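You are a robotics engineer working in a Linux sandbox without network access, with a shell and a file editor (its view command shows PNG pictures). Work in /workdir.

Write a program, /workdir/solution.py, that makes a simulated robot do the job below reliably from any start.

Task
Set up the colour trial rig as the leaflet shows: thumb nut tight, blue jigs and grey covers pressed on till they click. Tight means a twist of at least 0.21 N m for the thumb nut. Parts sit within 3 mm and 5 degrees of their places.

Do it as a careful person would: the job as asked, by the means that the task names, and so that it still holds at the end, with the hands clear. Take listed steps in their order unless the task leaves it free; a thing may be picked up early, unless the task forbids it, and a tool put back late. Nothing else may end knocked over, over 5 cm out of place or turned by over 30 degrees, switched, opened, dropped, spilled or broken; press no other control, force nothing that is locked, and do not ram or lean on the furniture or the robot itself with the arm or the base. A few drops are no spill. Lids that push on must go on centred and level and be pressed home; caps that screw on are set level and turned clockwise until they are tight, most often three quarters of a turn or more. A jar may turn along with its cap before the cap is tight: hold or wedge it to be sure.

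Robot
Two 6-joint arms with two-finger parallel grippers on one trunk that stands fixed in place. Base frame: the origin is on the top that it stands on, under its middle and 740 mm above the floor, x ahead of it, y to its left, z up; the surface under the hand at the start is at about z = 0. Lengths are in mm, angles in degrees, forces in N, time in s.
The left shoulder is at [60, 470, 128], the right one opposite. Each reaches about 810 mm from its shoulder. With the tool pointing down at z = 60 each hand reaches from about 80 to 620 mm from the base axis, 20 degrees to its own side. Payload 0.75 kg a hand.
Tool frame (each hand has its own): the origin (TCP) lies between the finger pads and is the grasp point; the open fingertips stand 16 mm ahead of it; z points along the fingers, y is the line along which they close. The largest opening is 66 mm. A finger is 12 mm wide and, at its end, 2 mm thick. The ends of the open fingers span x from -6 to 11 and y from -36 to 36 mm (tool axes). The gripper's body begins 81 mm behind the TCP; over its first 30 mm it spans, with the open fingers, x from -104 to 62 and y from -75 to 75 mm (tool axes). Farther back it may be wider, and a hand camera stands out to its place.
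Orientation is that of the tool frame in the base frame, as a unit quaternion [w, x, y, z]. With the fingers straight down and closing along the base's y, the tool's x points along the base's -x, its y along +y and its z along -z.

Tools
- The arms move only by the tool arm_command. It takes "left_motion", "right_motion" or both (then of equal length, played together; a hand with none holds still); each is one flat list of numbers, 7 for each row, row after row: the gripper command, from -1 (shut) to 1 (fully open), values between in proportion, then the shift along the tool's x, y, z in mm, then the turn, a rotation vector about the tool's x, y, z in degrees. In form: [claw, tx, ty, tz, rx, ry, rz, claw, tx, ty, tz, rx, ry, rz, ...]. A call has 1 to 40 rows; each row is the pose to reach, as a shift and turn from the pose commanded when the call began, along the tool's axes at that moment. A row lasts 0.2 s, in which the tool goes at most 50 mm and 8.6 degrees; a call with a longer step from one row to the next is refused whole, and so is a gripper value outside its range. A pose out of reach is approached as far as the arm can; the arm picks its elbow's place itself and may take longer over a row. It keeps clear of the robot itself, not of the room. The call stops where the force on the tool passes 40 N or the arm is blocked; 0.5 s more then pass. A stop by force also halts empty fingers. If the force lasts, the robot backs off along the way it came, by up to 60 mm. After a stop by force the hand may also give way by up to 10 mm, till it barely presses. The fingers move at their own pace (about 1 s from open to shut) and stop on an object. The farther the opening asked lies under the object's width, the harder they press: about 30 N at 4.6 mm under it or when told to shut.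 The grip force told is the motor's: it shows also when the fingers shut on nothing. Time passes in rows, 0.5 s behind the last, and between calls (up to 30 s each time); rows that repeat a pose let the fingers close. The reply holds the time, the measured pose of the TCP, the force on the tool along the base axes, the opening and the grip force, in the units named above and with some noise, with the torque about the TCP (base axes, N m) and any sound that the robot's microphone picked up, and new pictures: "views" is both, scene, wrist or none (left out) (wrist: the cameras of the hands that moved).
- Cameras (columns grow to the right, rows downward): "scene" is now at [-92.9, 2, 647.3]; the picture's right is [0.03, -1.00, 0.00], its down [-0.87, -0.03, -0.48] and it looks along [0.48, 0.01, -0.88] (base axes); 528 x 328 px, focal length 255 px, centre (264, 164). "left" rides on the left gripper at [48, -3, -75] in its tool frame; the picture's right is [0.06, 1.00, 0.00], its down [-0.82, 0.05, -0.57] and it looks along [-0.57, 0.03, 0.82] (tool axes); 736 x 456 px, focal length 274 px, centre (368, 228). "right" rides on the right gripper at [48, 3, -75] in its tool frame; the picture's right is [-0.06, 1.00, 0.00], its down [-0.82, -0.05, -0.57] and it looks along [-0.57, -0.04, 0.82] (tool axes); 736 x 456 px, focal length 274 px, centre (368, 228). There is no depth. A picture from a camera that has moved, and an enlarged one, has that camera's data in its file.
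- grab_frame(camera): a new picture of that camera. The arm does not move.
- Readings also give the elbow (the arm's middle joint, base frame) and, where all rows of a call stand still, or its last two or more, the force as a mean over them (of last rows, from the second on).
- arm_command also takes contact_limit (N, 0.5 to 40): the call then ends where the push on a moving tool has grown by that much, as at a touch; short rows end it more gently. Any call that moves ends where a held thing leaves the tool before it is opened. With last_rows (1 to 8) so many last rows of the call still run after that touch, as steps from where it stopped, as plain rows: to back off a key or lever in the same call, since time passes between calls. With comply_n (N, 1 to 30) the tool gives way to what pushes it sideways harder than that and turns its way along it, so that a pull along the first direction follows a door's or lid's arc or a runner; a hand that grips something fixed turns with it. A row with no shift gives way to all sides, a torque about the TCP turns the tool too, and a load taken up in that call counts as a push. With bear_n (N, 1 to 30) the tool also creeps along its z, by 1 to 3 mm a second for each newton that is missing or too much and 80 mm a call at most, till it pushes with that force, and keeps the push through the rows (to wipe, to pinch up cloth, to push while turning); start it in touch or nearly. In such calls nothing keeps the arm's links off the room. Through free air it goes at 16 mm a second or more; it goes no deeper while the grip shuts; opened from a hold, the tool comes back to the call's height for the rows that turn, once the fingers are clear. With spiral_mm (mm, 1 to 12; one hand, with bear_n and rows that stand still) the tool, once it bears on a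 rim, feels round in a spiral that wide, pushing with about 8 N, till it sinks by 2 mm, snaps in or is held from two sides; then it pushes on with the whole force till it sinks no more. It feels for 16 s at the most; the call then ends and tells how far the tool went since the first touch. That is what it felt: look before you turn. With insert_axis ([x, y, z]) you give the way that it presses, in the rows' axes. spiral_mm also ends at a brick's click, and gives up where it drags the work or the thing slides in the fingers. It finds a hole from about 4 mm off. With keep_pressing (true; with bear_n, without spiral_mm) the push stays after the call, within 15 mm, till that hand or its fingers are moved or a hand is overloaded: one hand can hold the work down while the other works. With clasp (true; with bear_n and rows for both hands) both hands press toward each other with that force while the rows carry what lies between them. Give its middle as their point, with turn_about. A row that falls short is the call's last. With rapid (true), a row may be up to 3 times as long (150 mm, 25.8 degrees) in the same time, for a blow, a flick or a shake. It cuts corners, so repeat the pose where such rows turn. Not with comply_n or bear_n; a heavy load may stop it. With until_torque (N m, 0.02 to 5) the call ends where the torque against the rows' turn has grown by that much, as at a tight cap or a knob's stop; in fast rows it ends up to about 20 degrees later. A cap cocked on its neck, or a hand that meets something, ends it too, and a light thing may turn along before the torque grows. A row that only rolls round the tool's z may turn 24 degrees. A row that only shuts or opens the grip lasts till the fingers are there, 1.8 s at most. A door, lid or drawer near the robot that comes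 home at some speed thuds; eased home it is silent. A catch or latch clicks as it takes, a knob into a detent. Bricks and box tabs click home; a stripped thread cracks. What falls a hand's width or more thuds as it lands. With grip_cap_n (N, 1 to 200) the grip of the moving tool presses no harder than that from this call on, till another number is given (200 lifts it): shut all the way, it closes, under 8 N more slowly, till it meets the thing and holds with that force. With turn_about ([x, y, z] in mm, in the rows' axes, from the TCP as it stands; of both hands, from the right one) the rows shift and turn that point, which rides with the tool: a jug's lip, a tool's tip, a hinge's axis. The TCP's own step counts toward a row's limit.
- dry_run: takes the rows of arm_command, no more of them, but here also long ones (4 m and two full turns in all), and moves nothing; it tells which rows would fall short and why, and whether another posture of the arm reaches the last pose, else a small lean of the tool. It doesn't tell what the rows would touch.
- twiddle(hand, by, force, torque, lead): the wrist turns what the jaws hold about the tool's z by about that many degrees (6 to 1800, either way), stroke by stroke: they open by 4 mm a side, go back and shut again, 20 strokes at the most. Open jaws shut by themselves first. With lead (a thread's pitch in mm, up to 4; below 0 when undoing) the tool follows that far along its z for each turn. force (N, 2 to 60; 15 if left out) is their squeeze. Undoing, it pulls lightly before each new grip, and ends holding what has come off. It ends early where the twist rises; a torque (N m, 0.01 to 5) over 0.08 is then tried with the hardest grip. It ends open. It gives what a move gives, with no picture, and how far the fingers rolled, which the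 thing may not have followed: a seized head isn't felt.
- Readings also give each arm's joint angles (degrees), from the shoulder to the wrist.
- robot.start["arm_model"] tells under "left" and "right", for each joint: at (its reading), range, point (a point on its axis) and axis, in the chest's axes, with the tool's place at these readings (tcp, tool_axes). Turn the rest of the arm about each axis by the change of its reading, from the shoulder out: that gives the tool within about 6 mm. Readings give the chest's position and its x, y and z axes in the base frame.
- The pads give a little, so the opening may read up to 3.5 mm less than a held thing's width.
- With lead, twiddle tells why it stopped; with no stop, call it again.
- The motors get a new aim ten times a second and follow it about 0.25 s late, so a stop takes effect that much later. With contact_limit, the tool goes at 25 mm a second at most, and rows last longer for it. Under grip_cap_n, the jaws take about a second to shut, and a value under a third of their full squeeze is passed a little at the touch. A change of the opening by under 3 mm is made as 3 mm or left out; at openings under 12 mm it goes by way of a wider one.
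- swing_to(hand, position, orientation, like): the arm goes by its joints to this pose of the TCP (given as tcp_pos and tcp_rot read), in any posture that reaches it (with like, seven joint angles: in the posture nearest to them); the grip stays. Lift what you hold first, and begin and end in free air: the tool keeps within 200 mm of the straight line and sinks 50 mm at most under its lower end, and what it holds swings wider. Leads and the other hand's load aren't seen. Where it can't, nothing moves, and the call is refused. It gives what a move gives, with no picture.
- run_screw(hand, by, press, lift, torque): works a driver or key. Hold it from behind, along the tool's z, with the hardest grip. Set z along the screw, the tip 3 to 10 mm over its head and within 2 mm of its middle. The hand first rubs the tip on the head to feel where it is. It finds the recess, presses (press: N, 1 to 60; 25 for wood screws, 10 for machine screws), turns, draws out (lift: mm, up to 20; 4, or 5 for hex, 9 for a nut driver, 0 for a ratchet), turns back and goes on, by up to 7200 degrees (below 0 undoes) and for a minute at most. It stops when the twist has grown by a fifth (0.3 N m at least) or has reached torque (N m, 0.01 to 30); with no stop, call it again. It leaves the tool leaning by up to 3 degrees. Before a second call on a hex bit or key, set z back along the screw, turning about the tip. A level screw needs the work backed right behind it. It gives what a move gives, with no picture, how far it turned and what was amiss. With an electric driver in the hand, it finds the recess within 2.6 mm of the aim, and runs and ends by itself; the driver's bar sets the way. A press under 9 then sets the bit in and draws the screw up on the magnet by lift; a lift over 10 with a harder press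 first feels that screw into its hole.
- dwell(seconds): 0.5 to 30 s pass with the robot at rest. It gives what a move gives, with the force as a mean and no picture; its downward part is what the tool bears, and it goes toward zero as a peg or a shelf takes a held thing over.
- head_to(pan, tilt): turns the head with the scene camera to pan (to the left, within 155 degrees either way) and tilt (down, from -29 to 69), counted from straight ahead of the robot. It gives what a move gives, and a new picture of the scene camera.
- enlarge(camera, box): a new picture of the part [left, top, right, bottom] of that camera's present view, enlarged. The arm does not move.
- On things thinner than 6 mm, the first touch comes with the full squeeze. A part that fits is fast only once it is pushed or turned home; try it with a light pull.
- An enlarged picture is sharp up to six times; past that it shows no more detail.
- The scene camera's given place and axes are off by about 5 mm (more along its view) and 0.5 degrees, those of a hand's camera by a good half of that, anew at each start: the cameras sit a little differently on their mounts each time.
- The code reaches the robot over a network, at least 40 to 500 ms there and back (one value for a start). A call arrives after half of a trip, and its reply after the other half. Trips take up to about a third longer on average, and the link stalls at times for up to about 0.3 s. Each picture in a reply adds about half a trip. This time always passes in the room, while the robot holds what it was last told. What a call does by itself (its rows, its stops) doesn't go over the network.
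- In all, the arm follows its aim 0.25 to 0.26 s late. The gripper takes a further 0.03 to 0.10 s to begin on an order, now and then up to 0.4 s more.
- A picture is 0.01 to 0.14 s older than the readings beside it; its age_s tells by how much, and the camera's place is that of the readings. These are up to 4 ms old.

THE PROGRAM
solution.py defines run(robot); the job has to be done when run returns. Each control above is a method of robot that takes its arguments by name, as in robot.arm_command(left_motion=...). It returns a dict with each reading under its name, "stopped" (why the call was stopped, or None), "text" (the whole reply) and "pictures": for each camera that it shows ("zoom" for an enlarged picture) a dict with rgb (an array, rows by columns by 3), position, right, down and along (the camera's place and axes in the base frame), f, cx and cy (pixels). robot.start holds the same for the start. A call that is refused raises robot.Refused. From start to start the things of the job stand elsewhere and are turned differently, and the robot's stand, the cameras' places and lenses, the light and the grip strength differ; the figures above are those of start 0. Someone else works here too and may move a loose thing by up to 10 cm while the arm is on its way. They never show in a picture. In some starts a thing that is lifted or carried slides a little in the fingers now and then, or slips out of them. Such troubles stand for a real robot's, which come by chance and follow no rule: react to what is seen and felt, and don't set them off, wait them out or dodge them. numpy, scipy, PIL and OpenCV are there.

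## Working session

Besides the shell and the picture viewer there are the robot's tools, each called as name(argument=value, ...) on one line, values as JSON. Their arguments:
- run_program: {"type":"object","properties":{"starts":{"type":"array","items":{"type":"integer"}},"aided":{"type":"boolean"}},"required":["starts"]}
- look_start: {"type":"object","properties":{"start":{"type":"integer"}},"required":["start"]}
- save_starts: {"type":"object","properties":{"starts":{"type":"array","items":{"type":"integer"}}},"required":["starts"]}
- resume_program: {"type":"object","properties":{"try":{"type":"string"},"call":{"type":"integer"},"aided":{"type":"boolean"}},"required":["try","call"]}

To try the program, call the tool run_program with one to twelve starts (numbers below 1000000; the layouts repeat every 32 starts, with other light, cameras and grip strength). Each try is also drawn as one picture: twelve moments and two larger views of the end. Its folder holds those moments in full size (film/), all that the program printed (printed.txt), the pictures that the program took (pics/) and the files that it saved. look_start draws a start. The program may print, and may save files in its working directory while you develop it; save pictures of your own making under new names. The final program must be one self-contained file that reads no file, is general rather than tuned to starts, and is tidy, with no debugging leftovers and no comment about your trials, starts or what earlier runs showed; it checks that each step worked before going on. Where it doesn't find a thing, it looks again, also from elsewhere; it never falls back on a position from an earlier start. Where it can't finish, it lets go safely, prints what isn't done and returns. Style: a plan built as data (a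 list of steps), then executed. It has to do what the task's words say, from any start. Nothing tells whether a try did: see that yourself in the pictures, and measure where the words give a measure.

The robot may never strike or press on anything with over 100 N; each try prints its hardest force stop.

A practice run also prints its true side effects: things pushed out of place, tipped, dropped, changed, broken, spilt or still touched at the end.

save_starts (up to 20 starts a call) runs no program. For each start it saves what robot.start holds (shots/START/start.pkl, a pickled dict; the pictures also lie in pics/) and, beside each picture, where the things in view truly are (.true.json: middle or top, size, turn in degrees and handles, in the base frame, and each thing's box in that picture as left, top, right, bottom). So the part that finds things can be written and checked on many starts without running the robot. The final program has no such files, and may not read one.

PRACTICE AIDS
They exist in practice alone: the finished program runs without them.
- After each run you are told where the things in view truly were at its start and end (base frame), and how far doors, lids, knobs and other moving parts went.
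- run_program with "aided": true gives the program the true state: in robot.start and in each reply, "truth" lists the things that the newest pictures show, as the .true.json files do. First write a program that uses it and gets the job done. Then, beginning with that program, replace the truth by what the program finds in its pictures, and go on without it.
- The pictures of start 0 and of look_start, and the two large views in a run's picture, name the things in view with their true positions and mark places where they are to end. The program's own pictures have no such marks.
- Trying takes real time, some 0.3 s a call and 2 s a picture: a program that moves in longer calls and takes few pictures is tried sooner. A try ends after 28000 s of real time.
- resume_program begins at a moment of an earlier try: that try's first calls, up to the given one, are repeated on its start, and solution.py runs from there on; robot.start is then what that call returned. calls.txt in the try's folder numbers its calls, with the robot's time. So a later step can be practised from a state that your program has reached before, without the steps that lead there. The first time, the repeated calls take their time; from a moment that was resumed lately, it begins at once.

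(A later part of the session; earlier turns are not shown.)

run_program(starts=[0,1,2,3,4,5,6,7], aided=true)

```text
start 0: the program ran to its end; ended at 2292 s after 1214 calls; force stops 0; side effects: none; picture: runs/028_start0/film.png
truly, at the start (base frame, mm): drive wheel middle [228.0, 205.0, 12.0], turned -20.0 degrees; spray shield middle [435.0, 223.0, 10.0], turned -2.0 degrees; wheel spindle middle [300.0, 390.0, 41.0], turned 118.0 degrees; drip cone middle [469.0, -65.0, 10.0], turned -49.0 degrees; wheel spindle middle [138.0, 262.0, 41.0], turned -170.0 degrees; drip cone middle [160.0, -61.0, 10.0], turned 20.0 degrees; wheel spindle middle [109.0, 98.0, 41.0], turned -74.0 degrees; drip cone middle [350.0, -211.0, 10.0], turned 166.0 degrees; wheel spindle middle [614.0, 316.0, 41.0], turned 70.0 degrees; drip cone middle [183.0, 88.0, 10.0], turned -50.0 degrees; thumb nut middle [212.0, 21.0, 8.0], turned 163.0 degrees; trial jig middle [504.0, 87.0, 8.0], turned -43.0 degrees; primed cover middle [259.0, -108.0, 12.0], turned -170.0 degrees; trial jig middle [513.0, -449.0, 8.0], turned 133.0 degrees; primed cover middle [308.0, -461.0, 12.0], turned 0.0 degrees; trial jig middle [109.0, -179.0, 8.0], turned 68.0 degrees
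truly, at the end (base frame, mm): spray shield middle [338.0, 20.0, 65.0], turned 0.0 degrees; drip cone middle [296.0, -22.0, 68.0], turned -6.0 degrees; drip cone middle [295.0, 63.0, 68.0], turned 35.0 degrees; wheel spindle middle [381.0, 63.0, 71.0], turned -43.0 degrees; drip cone middle [381.0, -22.0, 68.0], turned 180.0 degrees; wheel spindle middle [381.0, -22.0, 71.0], turned 24.0 degrees; drip cone middle [381.0, 62.0, 68.0], turned -20.0 degrees; thumb nut middle [338.0, 20.0, 82.0], turned 46.0 degrees; trial jig middle [296.0, -22.0, 130.0], turned -90.0 degrees; primed cover middle [259.0, -108.0, 12.0], turned -170.0 degrees; trial jig middle [381.0, 63.0, 130.0], turned -90.0 degrees; primed cover middle [308.0, -461.0, 12.0], turned 0.0 degrees; trial jig middle [381.0, -22.0, 130.0], turned -91.0 degrees; primed cover middle [381.0, 63.0, 168.0], turned -90.0 degrees; trial jig middle [295.0, 63.0, 130.0], turned -120.0 degrees; primed cover middle [335.0, -205.0, 16.0], turned 119.0 degrees
Could not put on the far left jig: the left arm stopped: stopped in row 5 (left hand): the
Could not press home the far right jig: the far right jig has not clicked.
Could not put on the far left cover: the right arm stopped: stopped in row 16 (right hand)
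Could not put on the near left cover: the primed cover does not go on.
Not done: put on the near left cover; press home the near left cover; turn the near left c

start 1: the program ran to its end; ended at 796 s after 424 calls; force stops 0; side effects: none; picture: runs/028_start1/film.png
truly, at the start (base frame, mm): drive wheel middle [174.0, 94.0, 12.0], turned 66.0 degrees; spray shield middle [371.0, 256.0, 10.0], turned -13.0 degrees; wheel spindle middle [189.0, 417.0, 41.0], turned 73.0 degrees; drip cone middle [493.0, 71.0, 10.0], turned 10.0 degrees; wheel spindle middle [169.0, 296.0, 41.0], turned -95.0 degrees; drip cone middle [311.0, -317.0, 10.0], turned -45.0 degrees; wheel spindle middle [463.0, 424.0, 41.0], turned -96.0 degrees; drip cone middle [223.0, -73.0, 10.0], turned -78.0 degrees; wheel spindle middle [642.0, 338.0, 41.0], turned -106.0 degrees; drip cone middle [144.0, -311.0, 10.0], turned 108.0 degrees; thumb nut middle [500.0, -63.0, 8.0], turned -51.0 degrees; trial jig middle [506.0, -385.0, 8.0], turned -86.0 degrees; primed cover middle [256.0, -426.0, 12.0], turned -41.0 degrees; trial jig middle [282.0, -154.0, 8.0], turned -161.0 degrees; primed cover middle [346.0, -444.0, 12.0], turned -136.0 degrees; trial jig middle [569.0, -308.0, 8.0], turned -64.0 degrees
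truly, at the end (base frame, mm): drive wheel middle [338.0, 20.0, 42.0], turned 81.0 degrees; spray shield middle [371.0, 256.0, 10.0], turned -13.0 degrees; wheel spindle middle [296.0, 63.0, 71.0], turned 27.0 degrees; drip cone middle [493.0, 71.0, 10.0], turned 10.0 degrees; wheel spindle middle [380.0, 62.0, 71.0], turned -81.0 degrees; drip cone middle [311.0, -317.0, 10.0], turned -45.0 degrees; wheel spindle middle [381.0, -22.0, 71.0], turned -171.0 degrees; drip cone middle [223.0, -73.0, 10.0], turned -78.0 degrees; wheel spindle middle [712.0, 403.0, 41.0], turned -104.0 degrees; drip cone middle [144.0, -311.0, 10.0], turned 108.0 degrees; thumb nut middle [500.0, -63.0, 8.0], turned -51.0 degrees; trial jig middle [506.0, -385.0, 8.0], turned -86.0 degrees; primed cover middle [256.0, -426.0, 12.0], turned -41.0 degrees; trial jig middle [282.0, -154.0, 8.0], turned -161.0 degrees; primed cover middle [346.0, -444.0, 12.0], turned -136.0 degrees; trial jig middle [569.0, -308.0, 8.0], turned -64.0 degrees
Could not put on the near right spindle: no wheel spindle is to be seen.
Could not put on the near right spindle: no wheel spindle is to be seen.
Could not put on the near right spindle: no wheel spindle is to be seen.
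Could not put on the near right spindle: no wheel spindle is to be seen.
Not done: put on the near right spindle; put on the spray shield; put on the thumb nut; ru

start 2: the program ran to its end; ended at 2700 s after 1256 calls; force stops 0; side effects: none; picture: runs/028_start2/film.png
truly, at the start (base frame, mm): drive wheel middle [236.0, 179.0, 12.0], turned 91.0 degrees; spray shield middle [392.0, 212.0, 10.0], turned -102.0 degrees; wheel spindle middle [596.0, 423.0, 41.0], turned -98.0 degrees; drip cone middle [498.0, 32.0, 10.0], turned -161.0 degrees; wheel spindle middle [190.0, 272.0, 41.0], turned 20.0 degrees; drip cone middle [442.0, -79.0, 10.0], turned -18.0 degrees; wheel spindle middle [446.0, 357.0, 41.0], turned 107.0 degrees; drip cone middle [196.0, -194.0, 10.0], turned 69.0 degrees; wheel spindle middle [166.0, 370.0, 41.0], turned 91.0 degrees; drip cone middle [573.0, -261.0, 10.0], turned -67.0 degrees; thumb nut middle [183.0, 89.0, 8.0], turned 69.0 degrees; trial jig middle [541.0, -348.0, 8.0], turned -3.0 degrees; primed cover middle [110.0, -228.0, 12.0], turned -16.0 degrees; trial jig middle [419.0, -144.0, 14.0], turned -79.0 degrees; primed cover middle [299.0, -338.0, 12.0], turned 63.0 degrees; trial jig middle [414.0, -304.0, 14.0], turned 115.0 degrees
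truly, at the end (base frame, mm): 
Could not run down the thumb nut: the thumb nut is not down.
Could not put on the far left cone: the drip cone was missed.
Could not put on the near left cover: the near left cover is not in its place.
Could not put on the near left cover: the primed cover was missed.
Not done: put on the near left cover; press home the near left cover; turn the near left c

start 3: the program ran to its end; ended at 2524 s after 1232 calls; force stops 0; side effects: none; picture: runs/028_start3/film.png
truly, at the start (base frame, mm): drive wheel middle [149.0, 48.0, 12.0], turned -6.0 degrees; spray shield middle [433.0, 231.0, 10.0], turned -84.0 degrees; wheel spindle middle [254.0, 278.0, 41.0], turned 25.0 degrees; drip cone middle [238.0, 177.0, 10.0], turned 5.0 degrees; wheel spindle middle [336.0, 374.0, 41.0], turned 82.0 degrees; drip cone middle [465.0, -66.0, 10.0], turned -171.0 degrees; wheel spindle middle [546.0, 421.0, 41.0], turned -58.0 degrees; drip cone middle [473.0, 18.0, 10.0], turned 76.0 degrees; wheel spindle middle [462.0, 425.0, 41.0], turned 68.0 degrees; drip cone middle [152.0, -56.0, 10.0], turned -60.0 degrees; thumb nut middle [60.0, 85.0, 8.0], turned -102.0 degrees; trial jig middle [507.0, -310.0, 14.0], turned 69.0 degrees; primed cover middle [306.0, -137.0, 12.0], turned -98.0 degrees; trial jig middle [475.0, -147.0, 18.0], turned -82.0 degrees; primed cover middle [247.0, -477.0, 12.0], turned 71.0 degrees; trial jig middle [444.0, -363.0, 13.0], turned -37.0 degrees
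truly, at the end (base frame, mm): spray shield middle [339.0, 20.0, 65.0], turned -90.0 degrees; drip cone middle [381.0, 62.0, 68.0], turned 22.0 degrees; wheel spindle middle [380.0, 62.0, 71.0], turned 53.0 degrees; drip cone middle [381.0, -22.0, 68.0], turned -125.0 degrees; wheel spindle middle [381.0, -22.0, 71.0], turned -105.0 degrees; drip cone middle [296.0, -22.0, 68.0], turned 46.0 degrees; drip cone middle [295.0, 63.0, 68.0], turned -47.0 degrees; thumb nut middle [338.0, 20.0, 82.0], turned -68.0 degrees; trial jig middle [381.0, -22.0, 130.0], turned -92.0 degrees; primed cover middle [306.0, -137.0, 12.0], turned -98.0 degrees; trial jig middle [296.0, -23.0, 130.0], turned -90.0 degrees; primed cover middle [247.0, -477.0, 12.0], turned 71.0 degrees; trial jig middle [380.0, 62.0, 130.0], turned -89.0 degrees; primed cover middle [380.0, 62.0, 168.0], turned 91.0 degrees; trial jig middle [295.0, 63.0, 130.0], turned -115.0 degrees; primed cover middle [353.0, -269.0, 16.0], turned 120.0 degrees
Could not press home the far right jig: the far right jig has not clicked.
Could not put on the near left cover: the primed cover does not go on.
Could not put on the near left cover: the primed cover does not go on.
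While recovering: the right arm stopped: stopped in row 40 (right hand): the held thing le
Not done: put on the near left cover; press home the near left cover; turn the near left c

start 4: the program ran to its end; ended at 2731 s after 1341 calls; force stops 0; side effects: none; picture: runs/028_start4/film.png
truly, at the start (base frame, mm): drive wheel middle [263.0, 190.0, 12.0], turned -154.0 degrees; spray shield middle [438.0, 245.0, 10.0], turned -90.0 degrees; wheel spindle middle [287.0, 295.0, 41.0], turned -175.0 degrees; drip cone middle [502.0, 93.0, 10.0], turned 85.0 degrees; wheel spindle middle [366.0, 419.0, 41.0], turned 2.0 degrees; drip cone middle [490.0, -3.0, 10.0], turned 96.0 degrees; wheel spindle middle [614.0, 273.0, 41.0], turned 31.0 degrees; drip cone middle [154.0, 5.0, 10.0], turned -19.0 degrees; wheel spindle middle [126.0, 180.0, 41.0], turned 52.0 degrees; drip cone middle [169.0, -232.0, 10.0], turned -48.0 degrees; thumb nut middle [354.0, -114.0, 8.0], turned -77.0 degrees; trial jig middle [322.0, -438.0, 8.0], turned 92.0 degrees; primed cover middle [232.0, -453.0, 12.0], turned 14.0 degrees; trial jig middle [518.0, -166.0, 13.0], turned -27.0 degrees; primed cover middle [317.0, -313.0, 12.0], turned 78.0 degrees; trial jig middle [210.0, -126.0, 8.0], turned -45.0 degrees
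truly, at the end (base frame, mm): spray shield middle [338.0, 20.0, 65.0], turned -90.0 degrees; drip cone middle [381.0, 63.0, 68.0], turned 82.0 degrees; drip cone middle [296.0, -23.0, 68.0], turned 110.0 degrees; wheel spindle middle [381.0, -22.0, 71.0], turned -14.0 degrees; drip cone middle [295.0, 63.0, 68.0], turned -4.0 degrees; wheel spindle middle [381.0, 63.0, 71.0], turned 84.0 degrees; drip cone middle [381.0, -23.0, 68.0], turned -49.0 degrees; thumb nut middle [338.0, 20.0, 82.0], turned -97.0 degrees; trial jig middle [381.0, 63.0, 130.0], turned -90.0 degrees; primed cover middle [381.0, 63.0, 168.0], turned 90.0 degrees; trial jig middle [296.0, -22.0, 130.0], turned -90.0 degrees; primed cover middle [214.0, -166.0, 16.0], turned 32.0 degrees; trial jig middle [381.0, -22.0, 130.0], turned -91.0 degrees; primed cover middle [347.0, -193.0, 12.0], turned -115.0 degrees; trial jig middle [295.0, 63.0, 130.0], turned -117.0 degrees; primed cover middle [587.0, -320.0, 12.0], turned 77.0 degrees
Could not put on the drive wheel: the left arm stopped: stopped in row 5 (left hand): the 
Could not put on the near right spindle: the left arm stopped: stopped in row 7 (left hand
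Could not press home the far right jig: the far right jig has not clicked.
Could not put on the near left cover: the primed cover does not go on.
Not done: put on the near left cover; press home the near left cover; turn the near left c

start 5: the program ran to its end; ended at 1048 s after 523 calls; force stops 0; side effects: none; picture: runs/028_start5/film.png
truly, at the start (base frame, mm): drive wheel middle [344.0, 115.0, 12.0], turned -124.0 degrees; spray shield middle [480.0, 294.0, 10.0], turned 2.0 degrees; wheel spindle middle [174.0, -18.0, 41.0], turned -16.0 degrees; drip cone middle [471.0, -31.0, 10.0], turned 37.0 degrees; wheel spindle middle [166.0, 172.0, 41.0], turned 115.0 degrees; drip cone middle [405.0, -212.0, 10.0], turned 11.0 degrees; wheel spindle middle [325.0, 284.0, 41.0], turned -132.0 degrees; drip cone middle [103.0, -62.0, 10.0], turned 48.0 degrees; wheel spindle middle [478.0, 56.0, 41.0], turned -10.0 degrees; drip cone middle [216.0, -105.0, 10.0], turned 88.0 degrees; thumb nut middle [349.0, 199.0, 8.0], turned 150.0 degrees; trial jig middle [580.0, -343.0, 8.0], turned -89.0 degrees; primed cover middle [83.0, -207.0, 12.0], turned 152.0 degrees; trial jig middle [413.0, -157.0, 8.0], turned 90.0 degrees; primed cover middle [479.0, -457.0, 12.0], turned 120.0 degrees; trial jig middle [302.0, -258.0, 8.0], turned 77.0 degrees
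truly, at the end (base frame, mm): spray shield middle [339.0, -30.0, 65.0], turned 0.0 degrees; wheel spindle middle [380.0, 13.0, 71.0], turned 0.0 degrees; drip cone middle [471.0, -31.0, 10.0], turned 37.0 degrees; wheel spindle middle [295.0, 13.0, 71.0], turned 130.0 degrees; drip cone middle [405.0, -212.0, 10.0], turned 11.0 degrees; wheel spindle middle [296.0, -72.0, 71.0], turned 167.0 degrees; drip cone middle [103.0, -62.0, 10.0], turned 48.0 degrees; wheel spindle middle [381.0, -73.0, 71.0], turned -25.0 degrees; drip cone middle [216.0, -105.0, 10.0], turned 88.0 degrees; thumb nut middle [338.0, -30.0, 82.0], turned 136.0 degrees; trial jig middle [580.0, -343.0, 8.0], turned -89.0 degrees; primed cover middle [83.0, -207.0, 12.0], turned 152.0 degrees; trial jig middle [413.0, -157.0, 8.0], turned 90.0 degrees; primed cover middle [479.0, -457.0, 12.0], turned 120.0 degrees; trial jig middle [302.0, -258.0, 8.0], turned 77.0 degrees; primed cover middle [193.0, -215.0, 12.0], turned -74.0 degrees
Could not put on the far left spindle: the left arm stopped: stopped in row 5 (left hand):
Could not tighten the thumb nut: the thumb nut is not tight.
Could not tighten the thumb nut: the thumb nut is not tight.
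Could not run down the thumb nut: the thumb nut is not down.
Not done: run down the thumb nut; tighten the thumb nut; put on the far left cone; put on

start 6: the program ran to its end; ended at 1715 s after 855 calls; force stops 0; side effects: none; picture: runs/028_start6/film.png
truly, at the start (base frame, mm): drive wheel middle [282.0, 64.0, 12.0], turned 21.0 degrees; spray shield middle [432.0, 134.0, 10.0], turned -91.0 degrees; wheel spindle middle [404.0, 299.0, 41.0], turned -33.0 degrees; drip cone middle [456.0, -196.0, 10.0], turned 156.0 degrees; wheel spindle middle [160.0, 124.0, 41.0], turned 162.0 degrees; drip cone middle [187.0, -55.0, 10.0], turned 155.0 degrees; wheel spindle middle [193.0, 283.0, 41.0], turned -157.0 degrees; drip cone middle [310.0, -238.0, 10.0], turned 78.0 degrees; wheel spindle middle [519.0, 336.0, 41.0], turned -172.0 degrees; drip cone middle [264.0, -343.0, 10.0], turned -34.0 degrees; thumb nut middle [465.0, -81.0, 8.0], turned 127.0 degrees; trial jig middle [188.0, -314.0, 8.0], turned -73.0 degrees; primed cover middle [371.0, -429.0, 12.0], turned -161.0 degrees; trial jig middle [430.0, -309.0, 13.0], turned 168.0 degrees; primed cover middle [231.0, -444.0, 12.0], turned 115.0 degrees; trial jig middle [210.0, -188.0, 8.0], turned -84.0 degrees
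truly, at the end (base frame, mm): spray shield middle [338.0, -81.0, 65.0], turned -90.0 degrees; wheel spindle middle [296.0, -37.0, 71.0], turned -65.0 degrees; drip cone middle [296.0, -122.0, 68.0], turned -174.0 degrees; wheel spindle middle [380.0, -38.0, 71.0], turned 149.0 degrees; drip cone middle [381.0, -123.0, 68.0], turned 125.0 degrees; wheel spindle middle [296.0, -122.0, 71.0], turned -129.0 degrees; drip cone middle [295.0, -37.0, 68.0], turned 89.0 degrees; wheel spindle middle [381.0, -123.0, 71.0], turned 85.0 degrees; thumb nut middle [338.0, -80.0, 82.0], turned 162.0 degrees; trial jig middle [296.0, -122.0, 130.0], turned -90.0 degrees; primed cover middle [381.0, -123.0, 168.0], turned -90.0 degrees; trial jig middle [380.0, -38.0, 130.0], turned -89.0 degrees; primed cover middle [296.0, -37.0, 168.0], turned -90.0 degrees; trial jig middle [381.0, -123.0, 130.0], turned -89.0 degrees; primed cover middle [380.0, -38.0, 168.0], turned -89.0 degrees; trial jig middle [296.0, -37.0, 130.0], turned -90.0 degrees
Could not put on the far left cover: the far left cover is not in its place.
Could not put on the far left cover: the far left cover is not in its place.
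Could not put on the near right cover: the near right cover is not in its place.
The rig is set up.

start 7: the program ran to its end; ended at 2628 s after 1420 calls; force stops 0; side effects: none; picture: runs/028_start7/film.png
truly, at the start (base frame, mm): drive wheel middle [117.0, 199.0, 12.0], turned -125.0 degrees; spray shield middle [438.0, 245.0, 10.0], turned -90.0 degrees; wheel spindle middle [308.0, 338.0, 41.0], turned 103.0 degrees; drip cone middle [316.0, -177.0, 10.0], turned -150.0 degrees; wheel spindle middle [157.0, 324.0, 41.0], turned -25.0 degrees; drip cone middle [135.0, -183.0, 10.0], turned -1.0 degrees; wheel spindle middle [207.0, 410.0, 41.0], turned 130.0 degrees; drip cone middle [129.0, -88.0, 10.0], turned -93.0 degrees; wheel spindle middle [632.0, 358.0, 41.0], turned -82.0 degrees; drip cone middle [365.0, -456.0, 10.0], turned 142.0 degrees; thumb nut middle [292.0, 151.0, 8.0], turned -29.0 degrees; trial jig middle [209.0, -328.0, 8.0], turned 5.0 degrees; primed cover middle [471.0, -39.0, 12.0], turned 93.0 degrees; trial jig middle [462.0, 180.0, 13.0], turned -53.0 degrees; primed cover middle [552.0, -386.0, 12.0], turned 119.0 degrees; trial jig middle [441.0, -188.0, 18.0], turned 20.0 degrees
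truly, at the end (base frame, mm): spray shield middle [338.0, 20.0, 65.0], turned -87.0 degrees; wheel spindle middle [296.0, -23.0, 71.0], turned 76.0 degrees; drip cone middle [295.0, 62.0, 68.0], turned -107.0 degrees; drip cone middle [381.0, -22.0, 68.0], turned -15.0 degrees; wheel spindle middle [381.0, -22.0, 71.0], turned -101.0 degrees; drip cone middle [296.0, -23.0, 68.0], turned -156.0 degrees; thumb nut middle [338.0, 20.0, 82.0], turned -26.0 degrees; trial jig middle [381.0, -22.0, 130.0], turned -91.0 degrees; primed cover middle [490.0, 119.0, 12.0], turned -88.0 degrees; trial jig middle [380.0, 63.0, 130.0], turned -90.0 degrees; primed cover middle [149.0, -50.0, 16.0], turned -90.0 degrees; trial jig middle [296.0, -23.0, 130.0], turned -90.0 degrees; primed cover middle [388.0, -167.0, 12.0], turned 72.0 degrees; trial jig middle [295.0, 62.0, 130.0], turned -116.0 degrees; primed cover middle [380.0, 63.0, 168.0], turned -92.0 degrees; side plate middle [277.0, 505.0, 22.0], turned -90.0 degrees
Could not put on the far right jig: the right arm stopped: out of reach.
Could not press home the far right jig: the far right jig has not clicked.
Could not press home the far left cover: the far left cover is not in its place.
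Could not press home the far left cover: the far left cover is not in its place.
Not done: put on the far left cover; press home the far left cover; turn the far left cove
```

```bash
cd /workdir; ls; wc -l src/* dev/*; ls runs | tail -20
```

```text
dev
pics
runs
shots
solution.py
src
start0
     96 src/a_geometry.py
    108 src/b_shapes.py
    167 src/c_parts.py
    186 src/d_vision.py
    231 src/e_arm.py
     86 src/f_calibration.py
    274 src/g_planning.py
    243 src/h_survey.py
    209 src/i_cell.py
    196 src/j_skills.py
    228 src/k_assembly.py
     93 src/l_plan.py
      7 dev/build.py
     43 dev/cal1.py
     20 dev/cal2.py
     52 dev/cal3.py
     20 dev/cal4.py
   6840 dev/col.pkl
     29 dev/col.py
     10 dev/d2.py
     12 dev/d3.py
     23 dev/det.py
     33 dev/dv.py
     16 dev/fake.py
     20 dev/fing.py
     30 dev/fing2.py
     23 dev/gridhand.py
    126 dev/harness.py
     49 dev/kf.py
    487 dev/layouts17.pkl
     50 dev/layouts2.pkl
    260 dev/layouts9.pkl
     70 dev/lib0.py
     36 dev/m1.py
     39 dev/m2.py
     46 dev/m3.py
     17 dev/mont.py
     20 dev/n1.py
     28 dev/plan.py
      6 dev/resume.py
     30 dev/shapefit.py
     23 dev/stiff.py
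     26 dev/sv.py
      7 dev/t1.py
     20 dev/top.py
      3 dev/tr.sh
     14 dev/x_fric.py
     31 dev/x_nut.py
     50 dev/x_orbit.py
      7 dev/x_seats.py
     16 dev/x_survey.py
     30 dev/x_t1.py
     25 dev/x_t2.py
     10 dev/x_t3.py
      8 dev/x_t4.py
  10829 total
017_start0
018_start0
019_start0
020_start0
021_start0
021_start1
022_start0
023_start0
024_start0
025_start0
026_start0
027_start0
028_start0
028_start1
028_start2
028_start3
028_start4
028_start5
028_start6
028_start7
```

```bash
cd /workdir; cat src/a_geometry.py src/b_shapes.py src/c_parts.py
```

```text
import collections
import contextlib
import functools
import itertools

import cv2
import numpy as np
from scipy import ndimage
from scipy.optimize import least_squares
from scipy.spatial import ConvexHull, cKDTree
from scipy.spatial.transform import Rotation

# --------------------------------------------------------------------------
# Rigid transforms (4 x 4, mm and degrees)
# --------------------------------------------------------------------------

UP = np.array([0.0, 0.0, 1.0])


def pose(R=None, p=(0, 0, 0)):
    T = np.eye(4)
    if R is not None:
        T[:3, :3] = R
    T[:3, 3] = p
    return T


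def shift(x=0.0, y=0.0, z=0.0):
    return pose(None, (x, y, z))


def _turn(degrees, i, j):
    c, s = np.cos(np.radians(degrees)), np.sin(np.radians(degrees))
    T = np.eye(4)
    T[i, i], T[i, j], T[j, i], T[j, j] = c, -s, s, c
    return T


def rx(degrees):
    return _turn(degrees, 1, 2)


def ry(degrees):
    return _turn(degrees, 2, 0)


def rz(degrees):
    return _turn(degrees, 0, 1)


def inv(T):
    return pose(T[:3, :3].T, -T[:3, :3].T @ T[:3, 3])


def apply(T, points):
    return np.asarray(points, float) @ T[:3, :3].T + T[:3, 3]


def from_twist(v):
    """A shift v[:3] and a rotation vector v[3:] as a transform."""
    return pose(cv2.Rodrigues(np.radians(np.asarray(v[3:], float)))[0], v[:3])


def to_twist(T):
    return np.r_[T[:3, 3], Rotation.from_matrix(T[:3, :3]).as_rotvec(degrees=True)]


def unit(v):
    v = np.asarray(v, float)
    return v / np.maximum(np.linalg.norm(v, axis=-1, keepdims=True), 1e-9)


def wrap(degrees, period=360.0):
    return (degrees + period / 2) % period - period / 2


def heading(v):
    return float(np.degrees(np.arctan2(v[1], v[0])))


def angle_between(a, b):
    return float(np.degrees(np.arccos(np.clip(unit(a) @ unit(b), -1, 1))))


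def swing(a, b):
    """The smallest rotation that takes direction a to direction b."""
    return from_twist(np.r_[0, 0, 0, unit(np.cross(a, b)) * angle_between(a, b)])


def about(point, T):
    """The transform T, carried out about a point."""
    return shift(*point) @ T @ shift(*-np.asarray(point, float))


DOWN = ry(180)

# --------------------------------------------------------------------------
# Shapes: unions of convex solids, with the curves that show on them
# --------------------------------------------------------------------------


class Solid:
    """A convex body. Its tag names its material."""

    def __init__(self, points, tag):
        hull = ConvexHull(points)
        self.points = np.asarray(points, float)[hull.vertices]
        self.planes = np.unique(np.round(hull.equations, 5), axis=0)
        self.facets, self.normals = hull.points[hull.simplices], hull.equations[:, :3]
        self.low, self.high = self.points.min(0), self.points.max(0)
        self.centre = (self.low + self.high) / 2
        self.radius = np.linalg.norm(self.points - self.centre, axis=1).max()
        self.tag = tag

    def gap(self, points, reach):
        """How far the nearest of the points lies outside the body (reach at the most)."""
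        near = points[np.all((points > self.low - reach) & (points < self.high + reach), axis=1)]
        return (near @ self.planes[:, :3].T + self.planes[:, 3]).max(1).min(initial=reach)

    def surface(self, spacing):
        """Points spread over the body's faces, with their normals."""
        samples = []
        for facet, normal in zip(self.facets, self.normals):
            n = int(np.linalg.norm(facet - np.roll(facet, 1, 0), axis=1).max() / spacing * 1.5) + 1
            a, b = np.triu_indices(n + 1)
            samples.append(np.c_[np.c_[a, b - a, n - b] @ facet / n, np.tile(normal, (len(a), 1))])
        samples = np.random.default_rng(0).permutation(np.vstack(samples))
        return samples[np.unique(np.floor(samples[:, :3] / spacing), axis=0, return_index=True)[1]]

    def entry(self, eye, rays):
        """How far along each unit ray the body begins (inf where it is missed)."""
        out = np.full(len(rays), np.inf)
        to_centre = self.centre - eye
        near = to_centre @ to_centre - (rays @ to_centre) ** 2 < self.radius ** 2
        if near.any():
            slope = rays[near] @ self.planes[:, :3].T
            slope[np.abs(slope) < 1e-9] = 1e-9
            t = -(self.planes[:, :3] @ eye + self.planes[:, 3]) / slope
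            first = np.where(slope < 0, t, 0).max(1)
            last = np.where(slope > 0, t, np.inf).min(1)
            out[near] = np.where(first < last, first, np.inf)
        return out


class Shape:
    def __init__(self, solids, curves=(), spacing=3.0):
        self.solids, self.curves, self.spacing = list(solids), list(curves), spacing
        self.points = np.vstack([s.points for s in self.solids] + self.curves)
        self.centre = (self.points.min(0) + self.points.max(0)) / 2
        self.radius = np.linalg.norm(self.points - self.centre, axis=1).max()
        self.round = np.hypot(*self.points[:, :2].T).max() < 1.001 * np.abs(self.points[:, :2]).max(0).min()

    def gap(self, points, reach):
        return min(s.gap(points, reach) for s in self.solids) if len(points) else reach

    def cloud(self):
        return np.vstack([s.surface(self.spacing)[:, :3] for s in self.solids])

    def entry(self, T, eye, rays):
        """Distance to the shape at pose T along world rays, and the solid that is met."""
        eye, rays = apply(inv(T), eye), rays @ T[:3, :3]
        t = np.array([s.entry(eye, rays) for s in self.solids] + [np.full(len(rays), np.inf)])
        return t.min(0), t.argmin(0)


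def joined(members):
    """One shape from (shape, pose) pairs."""
    return Shape([Solid(apply(T, s.points), s.tag) for shape, T in members for s in shape.solids],
                 [apply(T, curve) for shape, T in members for curve in shape.curves])


def ring(radius, z, at=(0, 0), n=32):
    a = np.arange(n) * 2 * np.pi / n
    return np.c_[at[0] + radius * np.cos(a), at[1] + radius * np.sin(a), np.full(n, float(z))]


def turned(profile, tag, at=(0, 0), n=32):
    """A convex body of revolution from (radius, height) pairs."""
    return Solid(np.vstack([ring(r, z, at, n) for r, z in profile]), tag)


def corners(x, y, z):
    return np.array([(a, b, c) for a in x for b in y for c in z], float)


def box(x, y, z, tag):
    return Solid(corners(x, y, z), tag)


def circle(radius, z, at=(0, 0), n=32):
    return ring(radius, z, at, n)[np.r_[:n, 0]]


def bevelled(x, y, height, bevel, tag):
    a, b, inner = x - bevel, y - bevel, (bevel, height - bevel)
    return Solid(np.vstack([corners((-x, x), (-b, b), inner), corners((-a, a), (-y, y), inner),
                            corners((-a, a), (-b, b), (0, height))]), tag)


def arch(x, radius, z):
    """A half circle across y that bulges upward from height z."""
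    a = np.radians(np.arange(0, 181, 18))
    return np.c_[np.full(len(a), float(x)), radius * np.cos(a), z + radius * np.sin(a)]
# --------------------------------------------------------------------------
# The hand and the things of the job
# --------------------------------------------------------------------------

FINGERTIP, PAD_MIDDLE = 16.3, 2.2
PINS = [(a * 42.43, b * 42.43) for b in (1, -1) for a in (1, -1)]
BOTH = (1, -1)


def finger_points(opening):
    sections = [((-2.3, 7.6), (0, 1.8), FINGERTIP), ((-11, 12.6), (0, 12.4), -8),
                ((-21, 19), (4, 26), -35), ((-27, 26), (8, 32), -75)]
    points = np.vstack([corners(x, y, [z]) for x, y, z in sections]) + (0, opening / 2, 0)
    return points, points * (1, -1, 1)


FINGER = Solid(finger_points(0)[0], "hand")
PALM = Shape([box((-28, 28), (-75, 75), (-100, -75), "hand"), box((20, 62), (-22, 22), (-105, -66), "hand"),
              box((-104, -20), (-23, 23), (-128, -83), "hand"), box((-42, 42), (-42, 42), (-235, -100), "hand")])


LIMB = Shape([box((-45, 45), (-45, 45), (0, 330), "hand")])


def trunk_shape():
    """The head's pole and the stands of the arms."""
    solids = [turned([(52, 0), (52, 20), (44, 60)], "hand"),
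              Solid(np.vstack([ring(24, 60), ring(24, 520, (-110, 0))]), "hand")]
    for y in (470, -470):
        solids += [turned([(r, 0), (r, top)], "hand", (60, y)) for r, top in ((112, 12), (77, 80), (52, 170))]
        solids.append(box((-130, 0), (y - 50, y + 50), (0, 80), "hand"))
    return Shape(solids, spacing=9)


TRUNK = trunk_shape()


def base_shape():
    posts = [(72, 0), (-72, 0), (0, 72), (0, -72)]
    solids = [bevelled(84.8, 84.8, 30, 2.6, "base"), turned([(5, 30), (5, 55)], "steel", n=16),
              turned([(4, 55), (4, 91), (3, 92)], "steel", n=16)]
    solids += [box((-11.8, 11.8), (side * 84.8, side * 107), (0, 3.7), "base") for side in BOTH]
    solids += [turned([(3.7, 30), (3.7, 51), (2.7, 52)], "steel", at, 16) for at in PINS]
    solids += [turned([(5, 30), (5, 55)], "steel", at, 16) for at in posts]
    return Shape(solids, [circle(5, 55, at, 16) for at in posts], 5)


def rack_shape():
    pins = [turned([(3.3, 10), (3.3, 34), (2.3, 35)], "steel", (0, 52 * k), 12) for k in (-1.5, -0.5, 0.5, 1.5)]
    return Shape([bevelled(30, 99.5, 10, 2, "black")] + pins, spacing=4)


def tyre(radius):
    return turned([(radius - 1.4, 0), (radius, 1.4), (radius, 10.5), (radius - 1.4, 11.9)], "black")


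def spindle_shape():
    return Shape([tyre(24), turned([(19.9, 11.9), (19.9, 12)], "steel"),
                  turned([(9, 12), (9, 48), (6.3, 50.7)], "steel", n=24),
                  turned([(3.4, 50.7), (3.4, 80), (2.4, 81)], "steel", n=16)])


def jig_shape():
    """The stem runs along z and the head along x; the head's long wall is on the +y side."""
    neck = [corners((-4.8, 4.8), (-3, 3), [40.6]), corners((-6, 6), (5.9, 8.9), [63.2]),
            corners((-7.7, 7.7), (6, 10), [67.3])]
    wall = [corners((-26.6, 26.6), (8, 10), [67.3]), corners((-32.8, 32.8), (8, 9.2), (69.8, 81)),
            corners((-28.6, 28.6), (8, 10), (69.8, 90.2))]
    solids = [turned([(6.15, 0), (6.15, 40.6)], "stem", n=16), Solid(np.vstack(neck[:2]), "jig"),
              Solid(np.vstack(neck[1:]), "jig"), Solid(np.vstack(wall), "jig")]
    for side in BOTH:
        barrel = [arch(8, 10, 90), arch(28.6, 10, 90), arch(32.9, 7.9, 90),
                  corners((8, 28.6), (-10, 10), [81]), corners([32.8], (-9, 9), [81])]
        solids.append(Solid(np.vstack(barrel) * (side, 1, 1), "jig"))
    return Shape(solids)


def cover_shape():
    """Standing on its four feet, with its length along x."""
    crown = [arch(side * x, radius, 18.7) for side in BOTH for x, radius in ((31, 12.6), (34, 11.8), (35.7, 10.5))]
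    wall = np.vstack([corners((-31, 31), (10.8, 12.6), (2.9, 18.7)), corners((-35.7, 35.7), (9.6, 11.4), (2.9, 18.7))])
    foot = np.vstack([corners((20.5, 31), (10.8, 12.6), (2.9, 5)), corners((26, 32.4), (10.8, 12.6), [0]),
                      corners([35.7], (9.6, 11.4), (3, 5))])
    return Shape([Solid(np.vstack(crown), "cover")] + [Solid(wall * (1, side, 1), "cover") for side in BOTH]
                 + [Solid(foot * (end, side, 1), "cover") for end in BOTH for side in BOTH])


class Grasp:
    """A tool pose in a thing's frame: a point of the thing lies between the pads, depth behind their tips.
    A rough grasp is only for moving the thing about on the table."""

    def __init__(self, point, turn, depth, width, cost=0.0, rough=False):
        self.T = shift(*point) @ turn @ DOWN @ shift(-PAD_MIDDLE, 0, depth - FINGERTIP)
        self.width, self.cost, self.rough = width, cost, rough


def from_above(height, depth, width, yaws=(0,), leans=(0, 10, -10, 20, -20, 30, -30, -40), along=0.0, rough=False):
    return [Grasp((along, 0, height), rz(yaw) @ ry(lean), depth - abs(lean) / 20, width, abs(lean) / 12, rough)
            for yaw in yaws for lean in leans]


def across_channel(edge, centre, radius, slant, depth, places, leans):
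    """Grasps of a channel on its side, between the upper wall's edge (y, z) and the round back (z, radius).
    The tool slants toward the back."""
    side, a = np.sign(edge[0]), np.radians(slant)
    width = radius + abs(edge[0]) * np.sin(a) + (centre - edge[1]) * np.cos(a)
    y, z = (0, centre) + (radius - width / 2) * np.array([-side * np.sin(a), np.cos(a)])
    return [Grasp((along, y, z), rx(side * (slant - 90)) @ rz(yaw) @ ry(lean), depth - abs(lean) / 10, width,
                  2 - slant / 15 + abs(lean) / 10 + abs(along) / 10, True)
            for along in places for yaw in (0, 180) for lean in leans]


def toppled(tilt, shape):
    """The shape lying on the table, tipped about its x."""
    T = rx(tilt) @ shift(*-shape.centre)
    return shift(z=-apply(T, shape.points)[:, 2].min()) @ T


class Kind:
    """tilts are the ways it can lie on a table, the handiest first; turns are the yaws that leave it the same."""

    def __init__(self, name, shape, colour, count=1, grasps=(), tilts=(0,), turns=range(0, 360, 15), usual=(0,)):
        self.name, self.shape, self.colour, self.count = name, shape, colour, count
        self.grasps, self.tilts, self.turns, self.usual = grasps, tilts, turns, usual

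    def lie(self, T):
        """The tilt that a thing at pose T is nearest to."""
        return min(self.tilts, key=lambda tilt: min(angle_between((T @ rz(yaw))[2, :3], rx(tilt)[2, :3])
                                                    for yaw in self.turns))


STEEP = (40, 48, -48, 56, -56, 64, -64)
BASE = Kind("base", base_shape(), "base", turns=(0, 180))
RACK = Kind("rack", rack_shape(), "black", turns=(0, 180))
LEAFLET = Kind("leaflet", Shape([Solid(np.vstack([corners((0, 190), (-210, 210), [0]),
                                                  corners([150], (-210, 210), [260])]), "paper")], spacing=10),
               "paper", turns=(0,))
WHEEL = Kind("drive wheel", Shape([tyre(35.6), turned([(30.9, 11.9), (30.9, 12)], "red"),
                                   turned([(12, 12), (12, 24.1)], "red")], [circle(5.4, 24.1)]),
             "red", 1, from_above(19.5, 5, 24))
SPINDLE = Kind("wheel spindle", spindle_shape(), "steel", 4,
               from_above(35, 10, 18) + from_above(35, 8, 18, leans=STEEP, rough=True), (0, 106.6))
SHIELD = Kind("spray shield", Shape([box((-80, 80), (-80, 80), (0, 2.3), "white"),
                                     turned([(13.9, 2.3), (13.9, 18.6)], "white")],
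                                    [circle(4.6, 18.6)] + [circle(10.5, 2.3, at) for at in PINS], 4),
              "white", 1, from_above(11.5, 6.5, 27.8, range(0, 90, 15)), turns=(0, 90, 180, 270))
NUT = Kind("thumb nut", Shape([turned([(13, 0), (14.4, 2), (14.4, 15.2)], "brass")], [circle(4.4, 15.2), circle(14.35, 15.2)]),
           "brass", 1, from_above(8.5, 5.5, 29.6) + from_above(7.6, 6, 29.6, leans=STEEP, rough=True), (0, 90))
CONE = Kind("drip cone", Shape([turned([(18.9, 0), (18.9, 2), (13, 9)], "yellow"),
                                turned([(13, 9), (13, 20)], "yellow")], [circle(9.5, 20), circle(9.5, 0)]),
            "yellow", 4, from_above(15.5, 5, 26) + from_above(15.5, 6, 26, leans=STEEP, rough=True)
            + [Grasp((0, 0, 1), rx(180) @ ry(lean), 3.5, 37.8, 4, True) for lean in (30, -30, 42, -42)], (0, 108, 180))
JIG = Kind("trial jig", jig_shape(), "jig", 4,
           [Grasp((0, 0, at), rz(yaw) @ ry(-lean), 3.5, 12.3, abs(lean - 50) / 10 + abs(at - 29) / 6)
            for at in (29, 34, 22) for lean in (50, 56, 63, 70) for yaw in (90, -90)]
           + [Grasp((0, 0, at), rz(yaw) @ ry(way * lean), 3.5, 12.3, 1 + abs(lean - 90) / 12 + abs(at - 34) / 6, True)
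              for at in (34, 22, 10) for lean in (90, 72, 108, 125) for yaw in (90, -90) for way in BOTH]
           + [g for edge in ((10, 67.3), (-10, 81)) for slant, depth in ((0, 5), (20, 3))
              for g in across_channel(edge, 90, 10, slant, depth, (19, -19), (0, 25, -25))],
           (87.4, -86.8), (0,), (87.4, -86.8))
COVER = Kind("primed cover", cover_shape(), "cover", 4, from_above(19, 6, 25.2)
             + across_channel((12.6, 2.9), 18.7, 12.6, 30, 2, [0], [0])
             + [g for slant, depth in ((15, 5.5), (0, 10.4))
                for g in across_channel((12.6, 2.9), 18.7, 12.6, slant, depth, (0, 13, -13), (0, 20, -20, 35, -35))],
             (0, 90), (0, 180), (90,))
FIXTURES = (BASE, LEAFLET, RACK)
PARTS = (WHEEL, SPINDLE, SHIELD, NUT, CONE, JIG, COVER)
```

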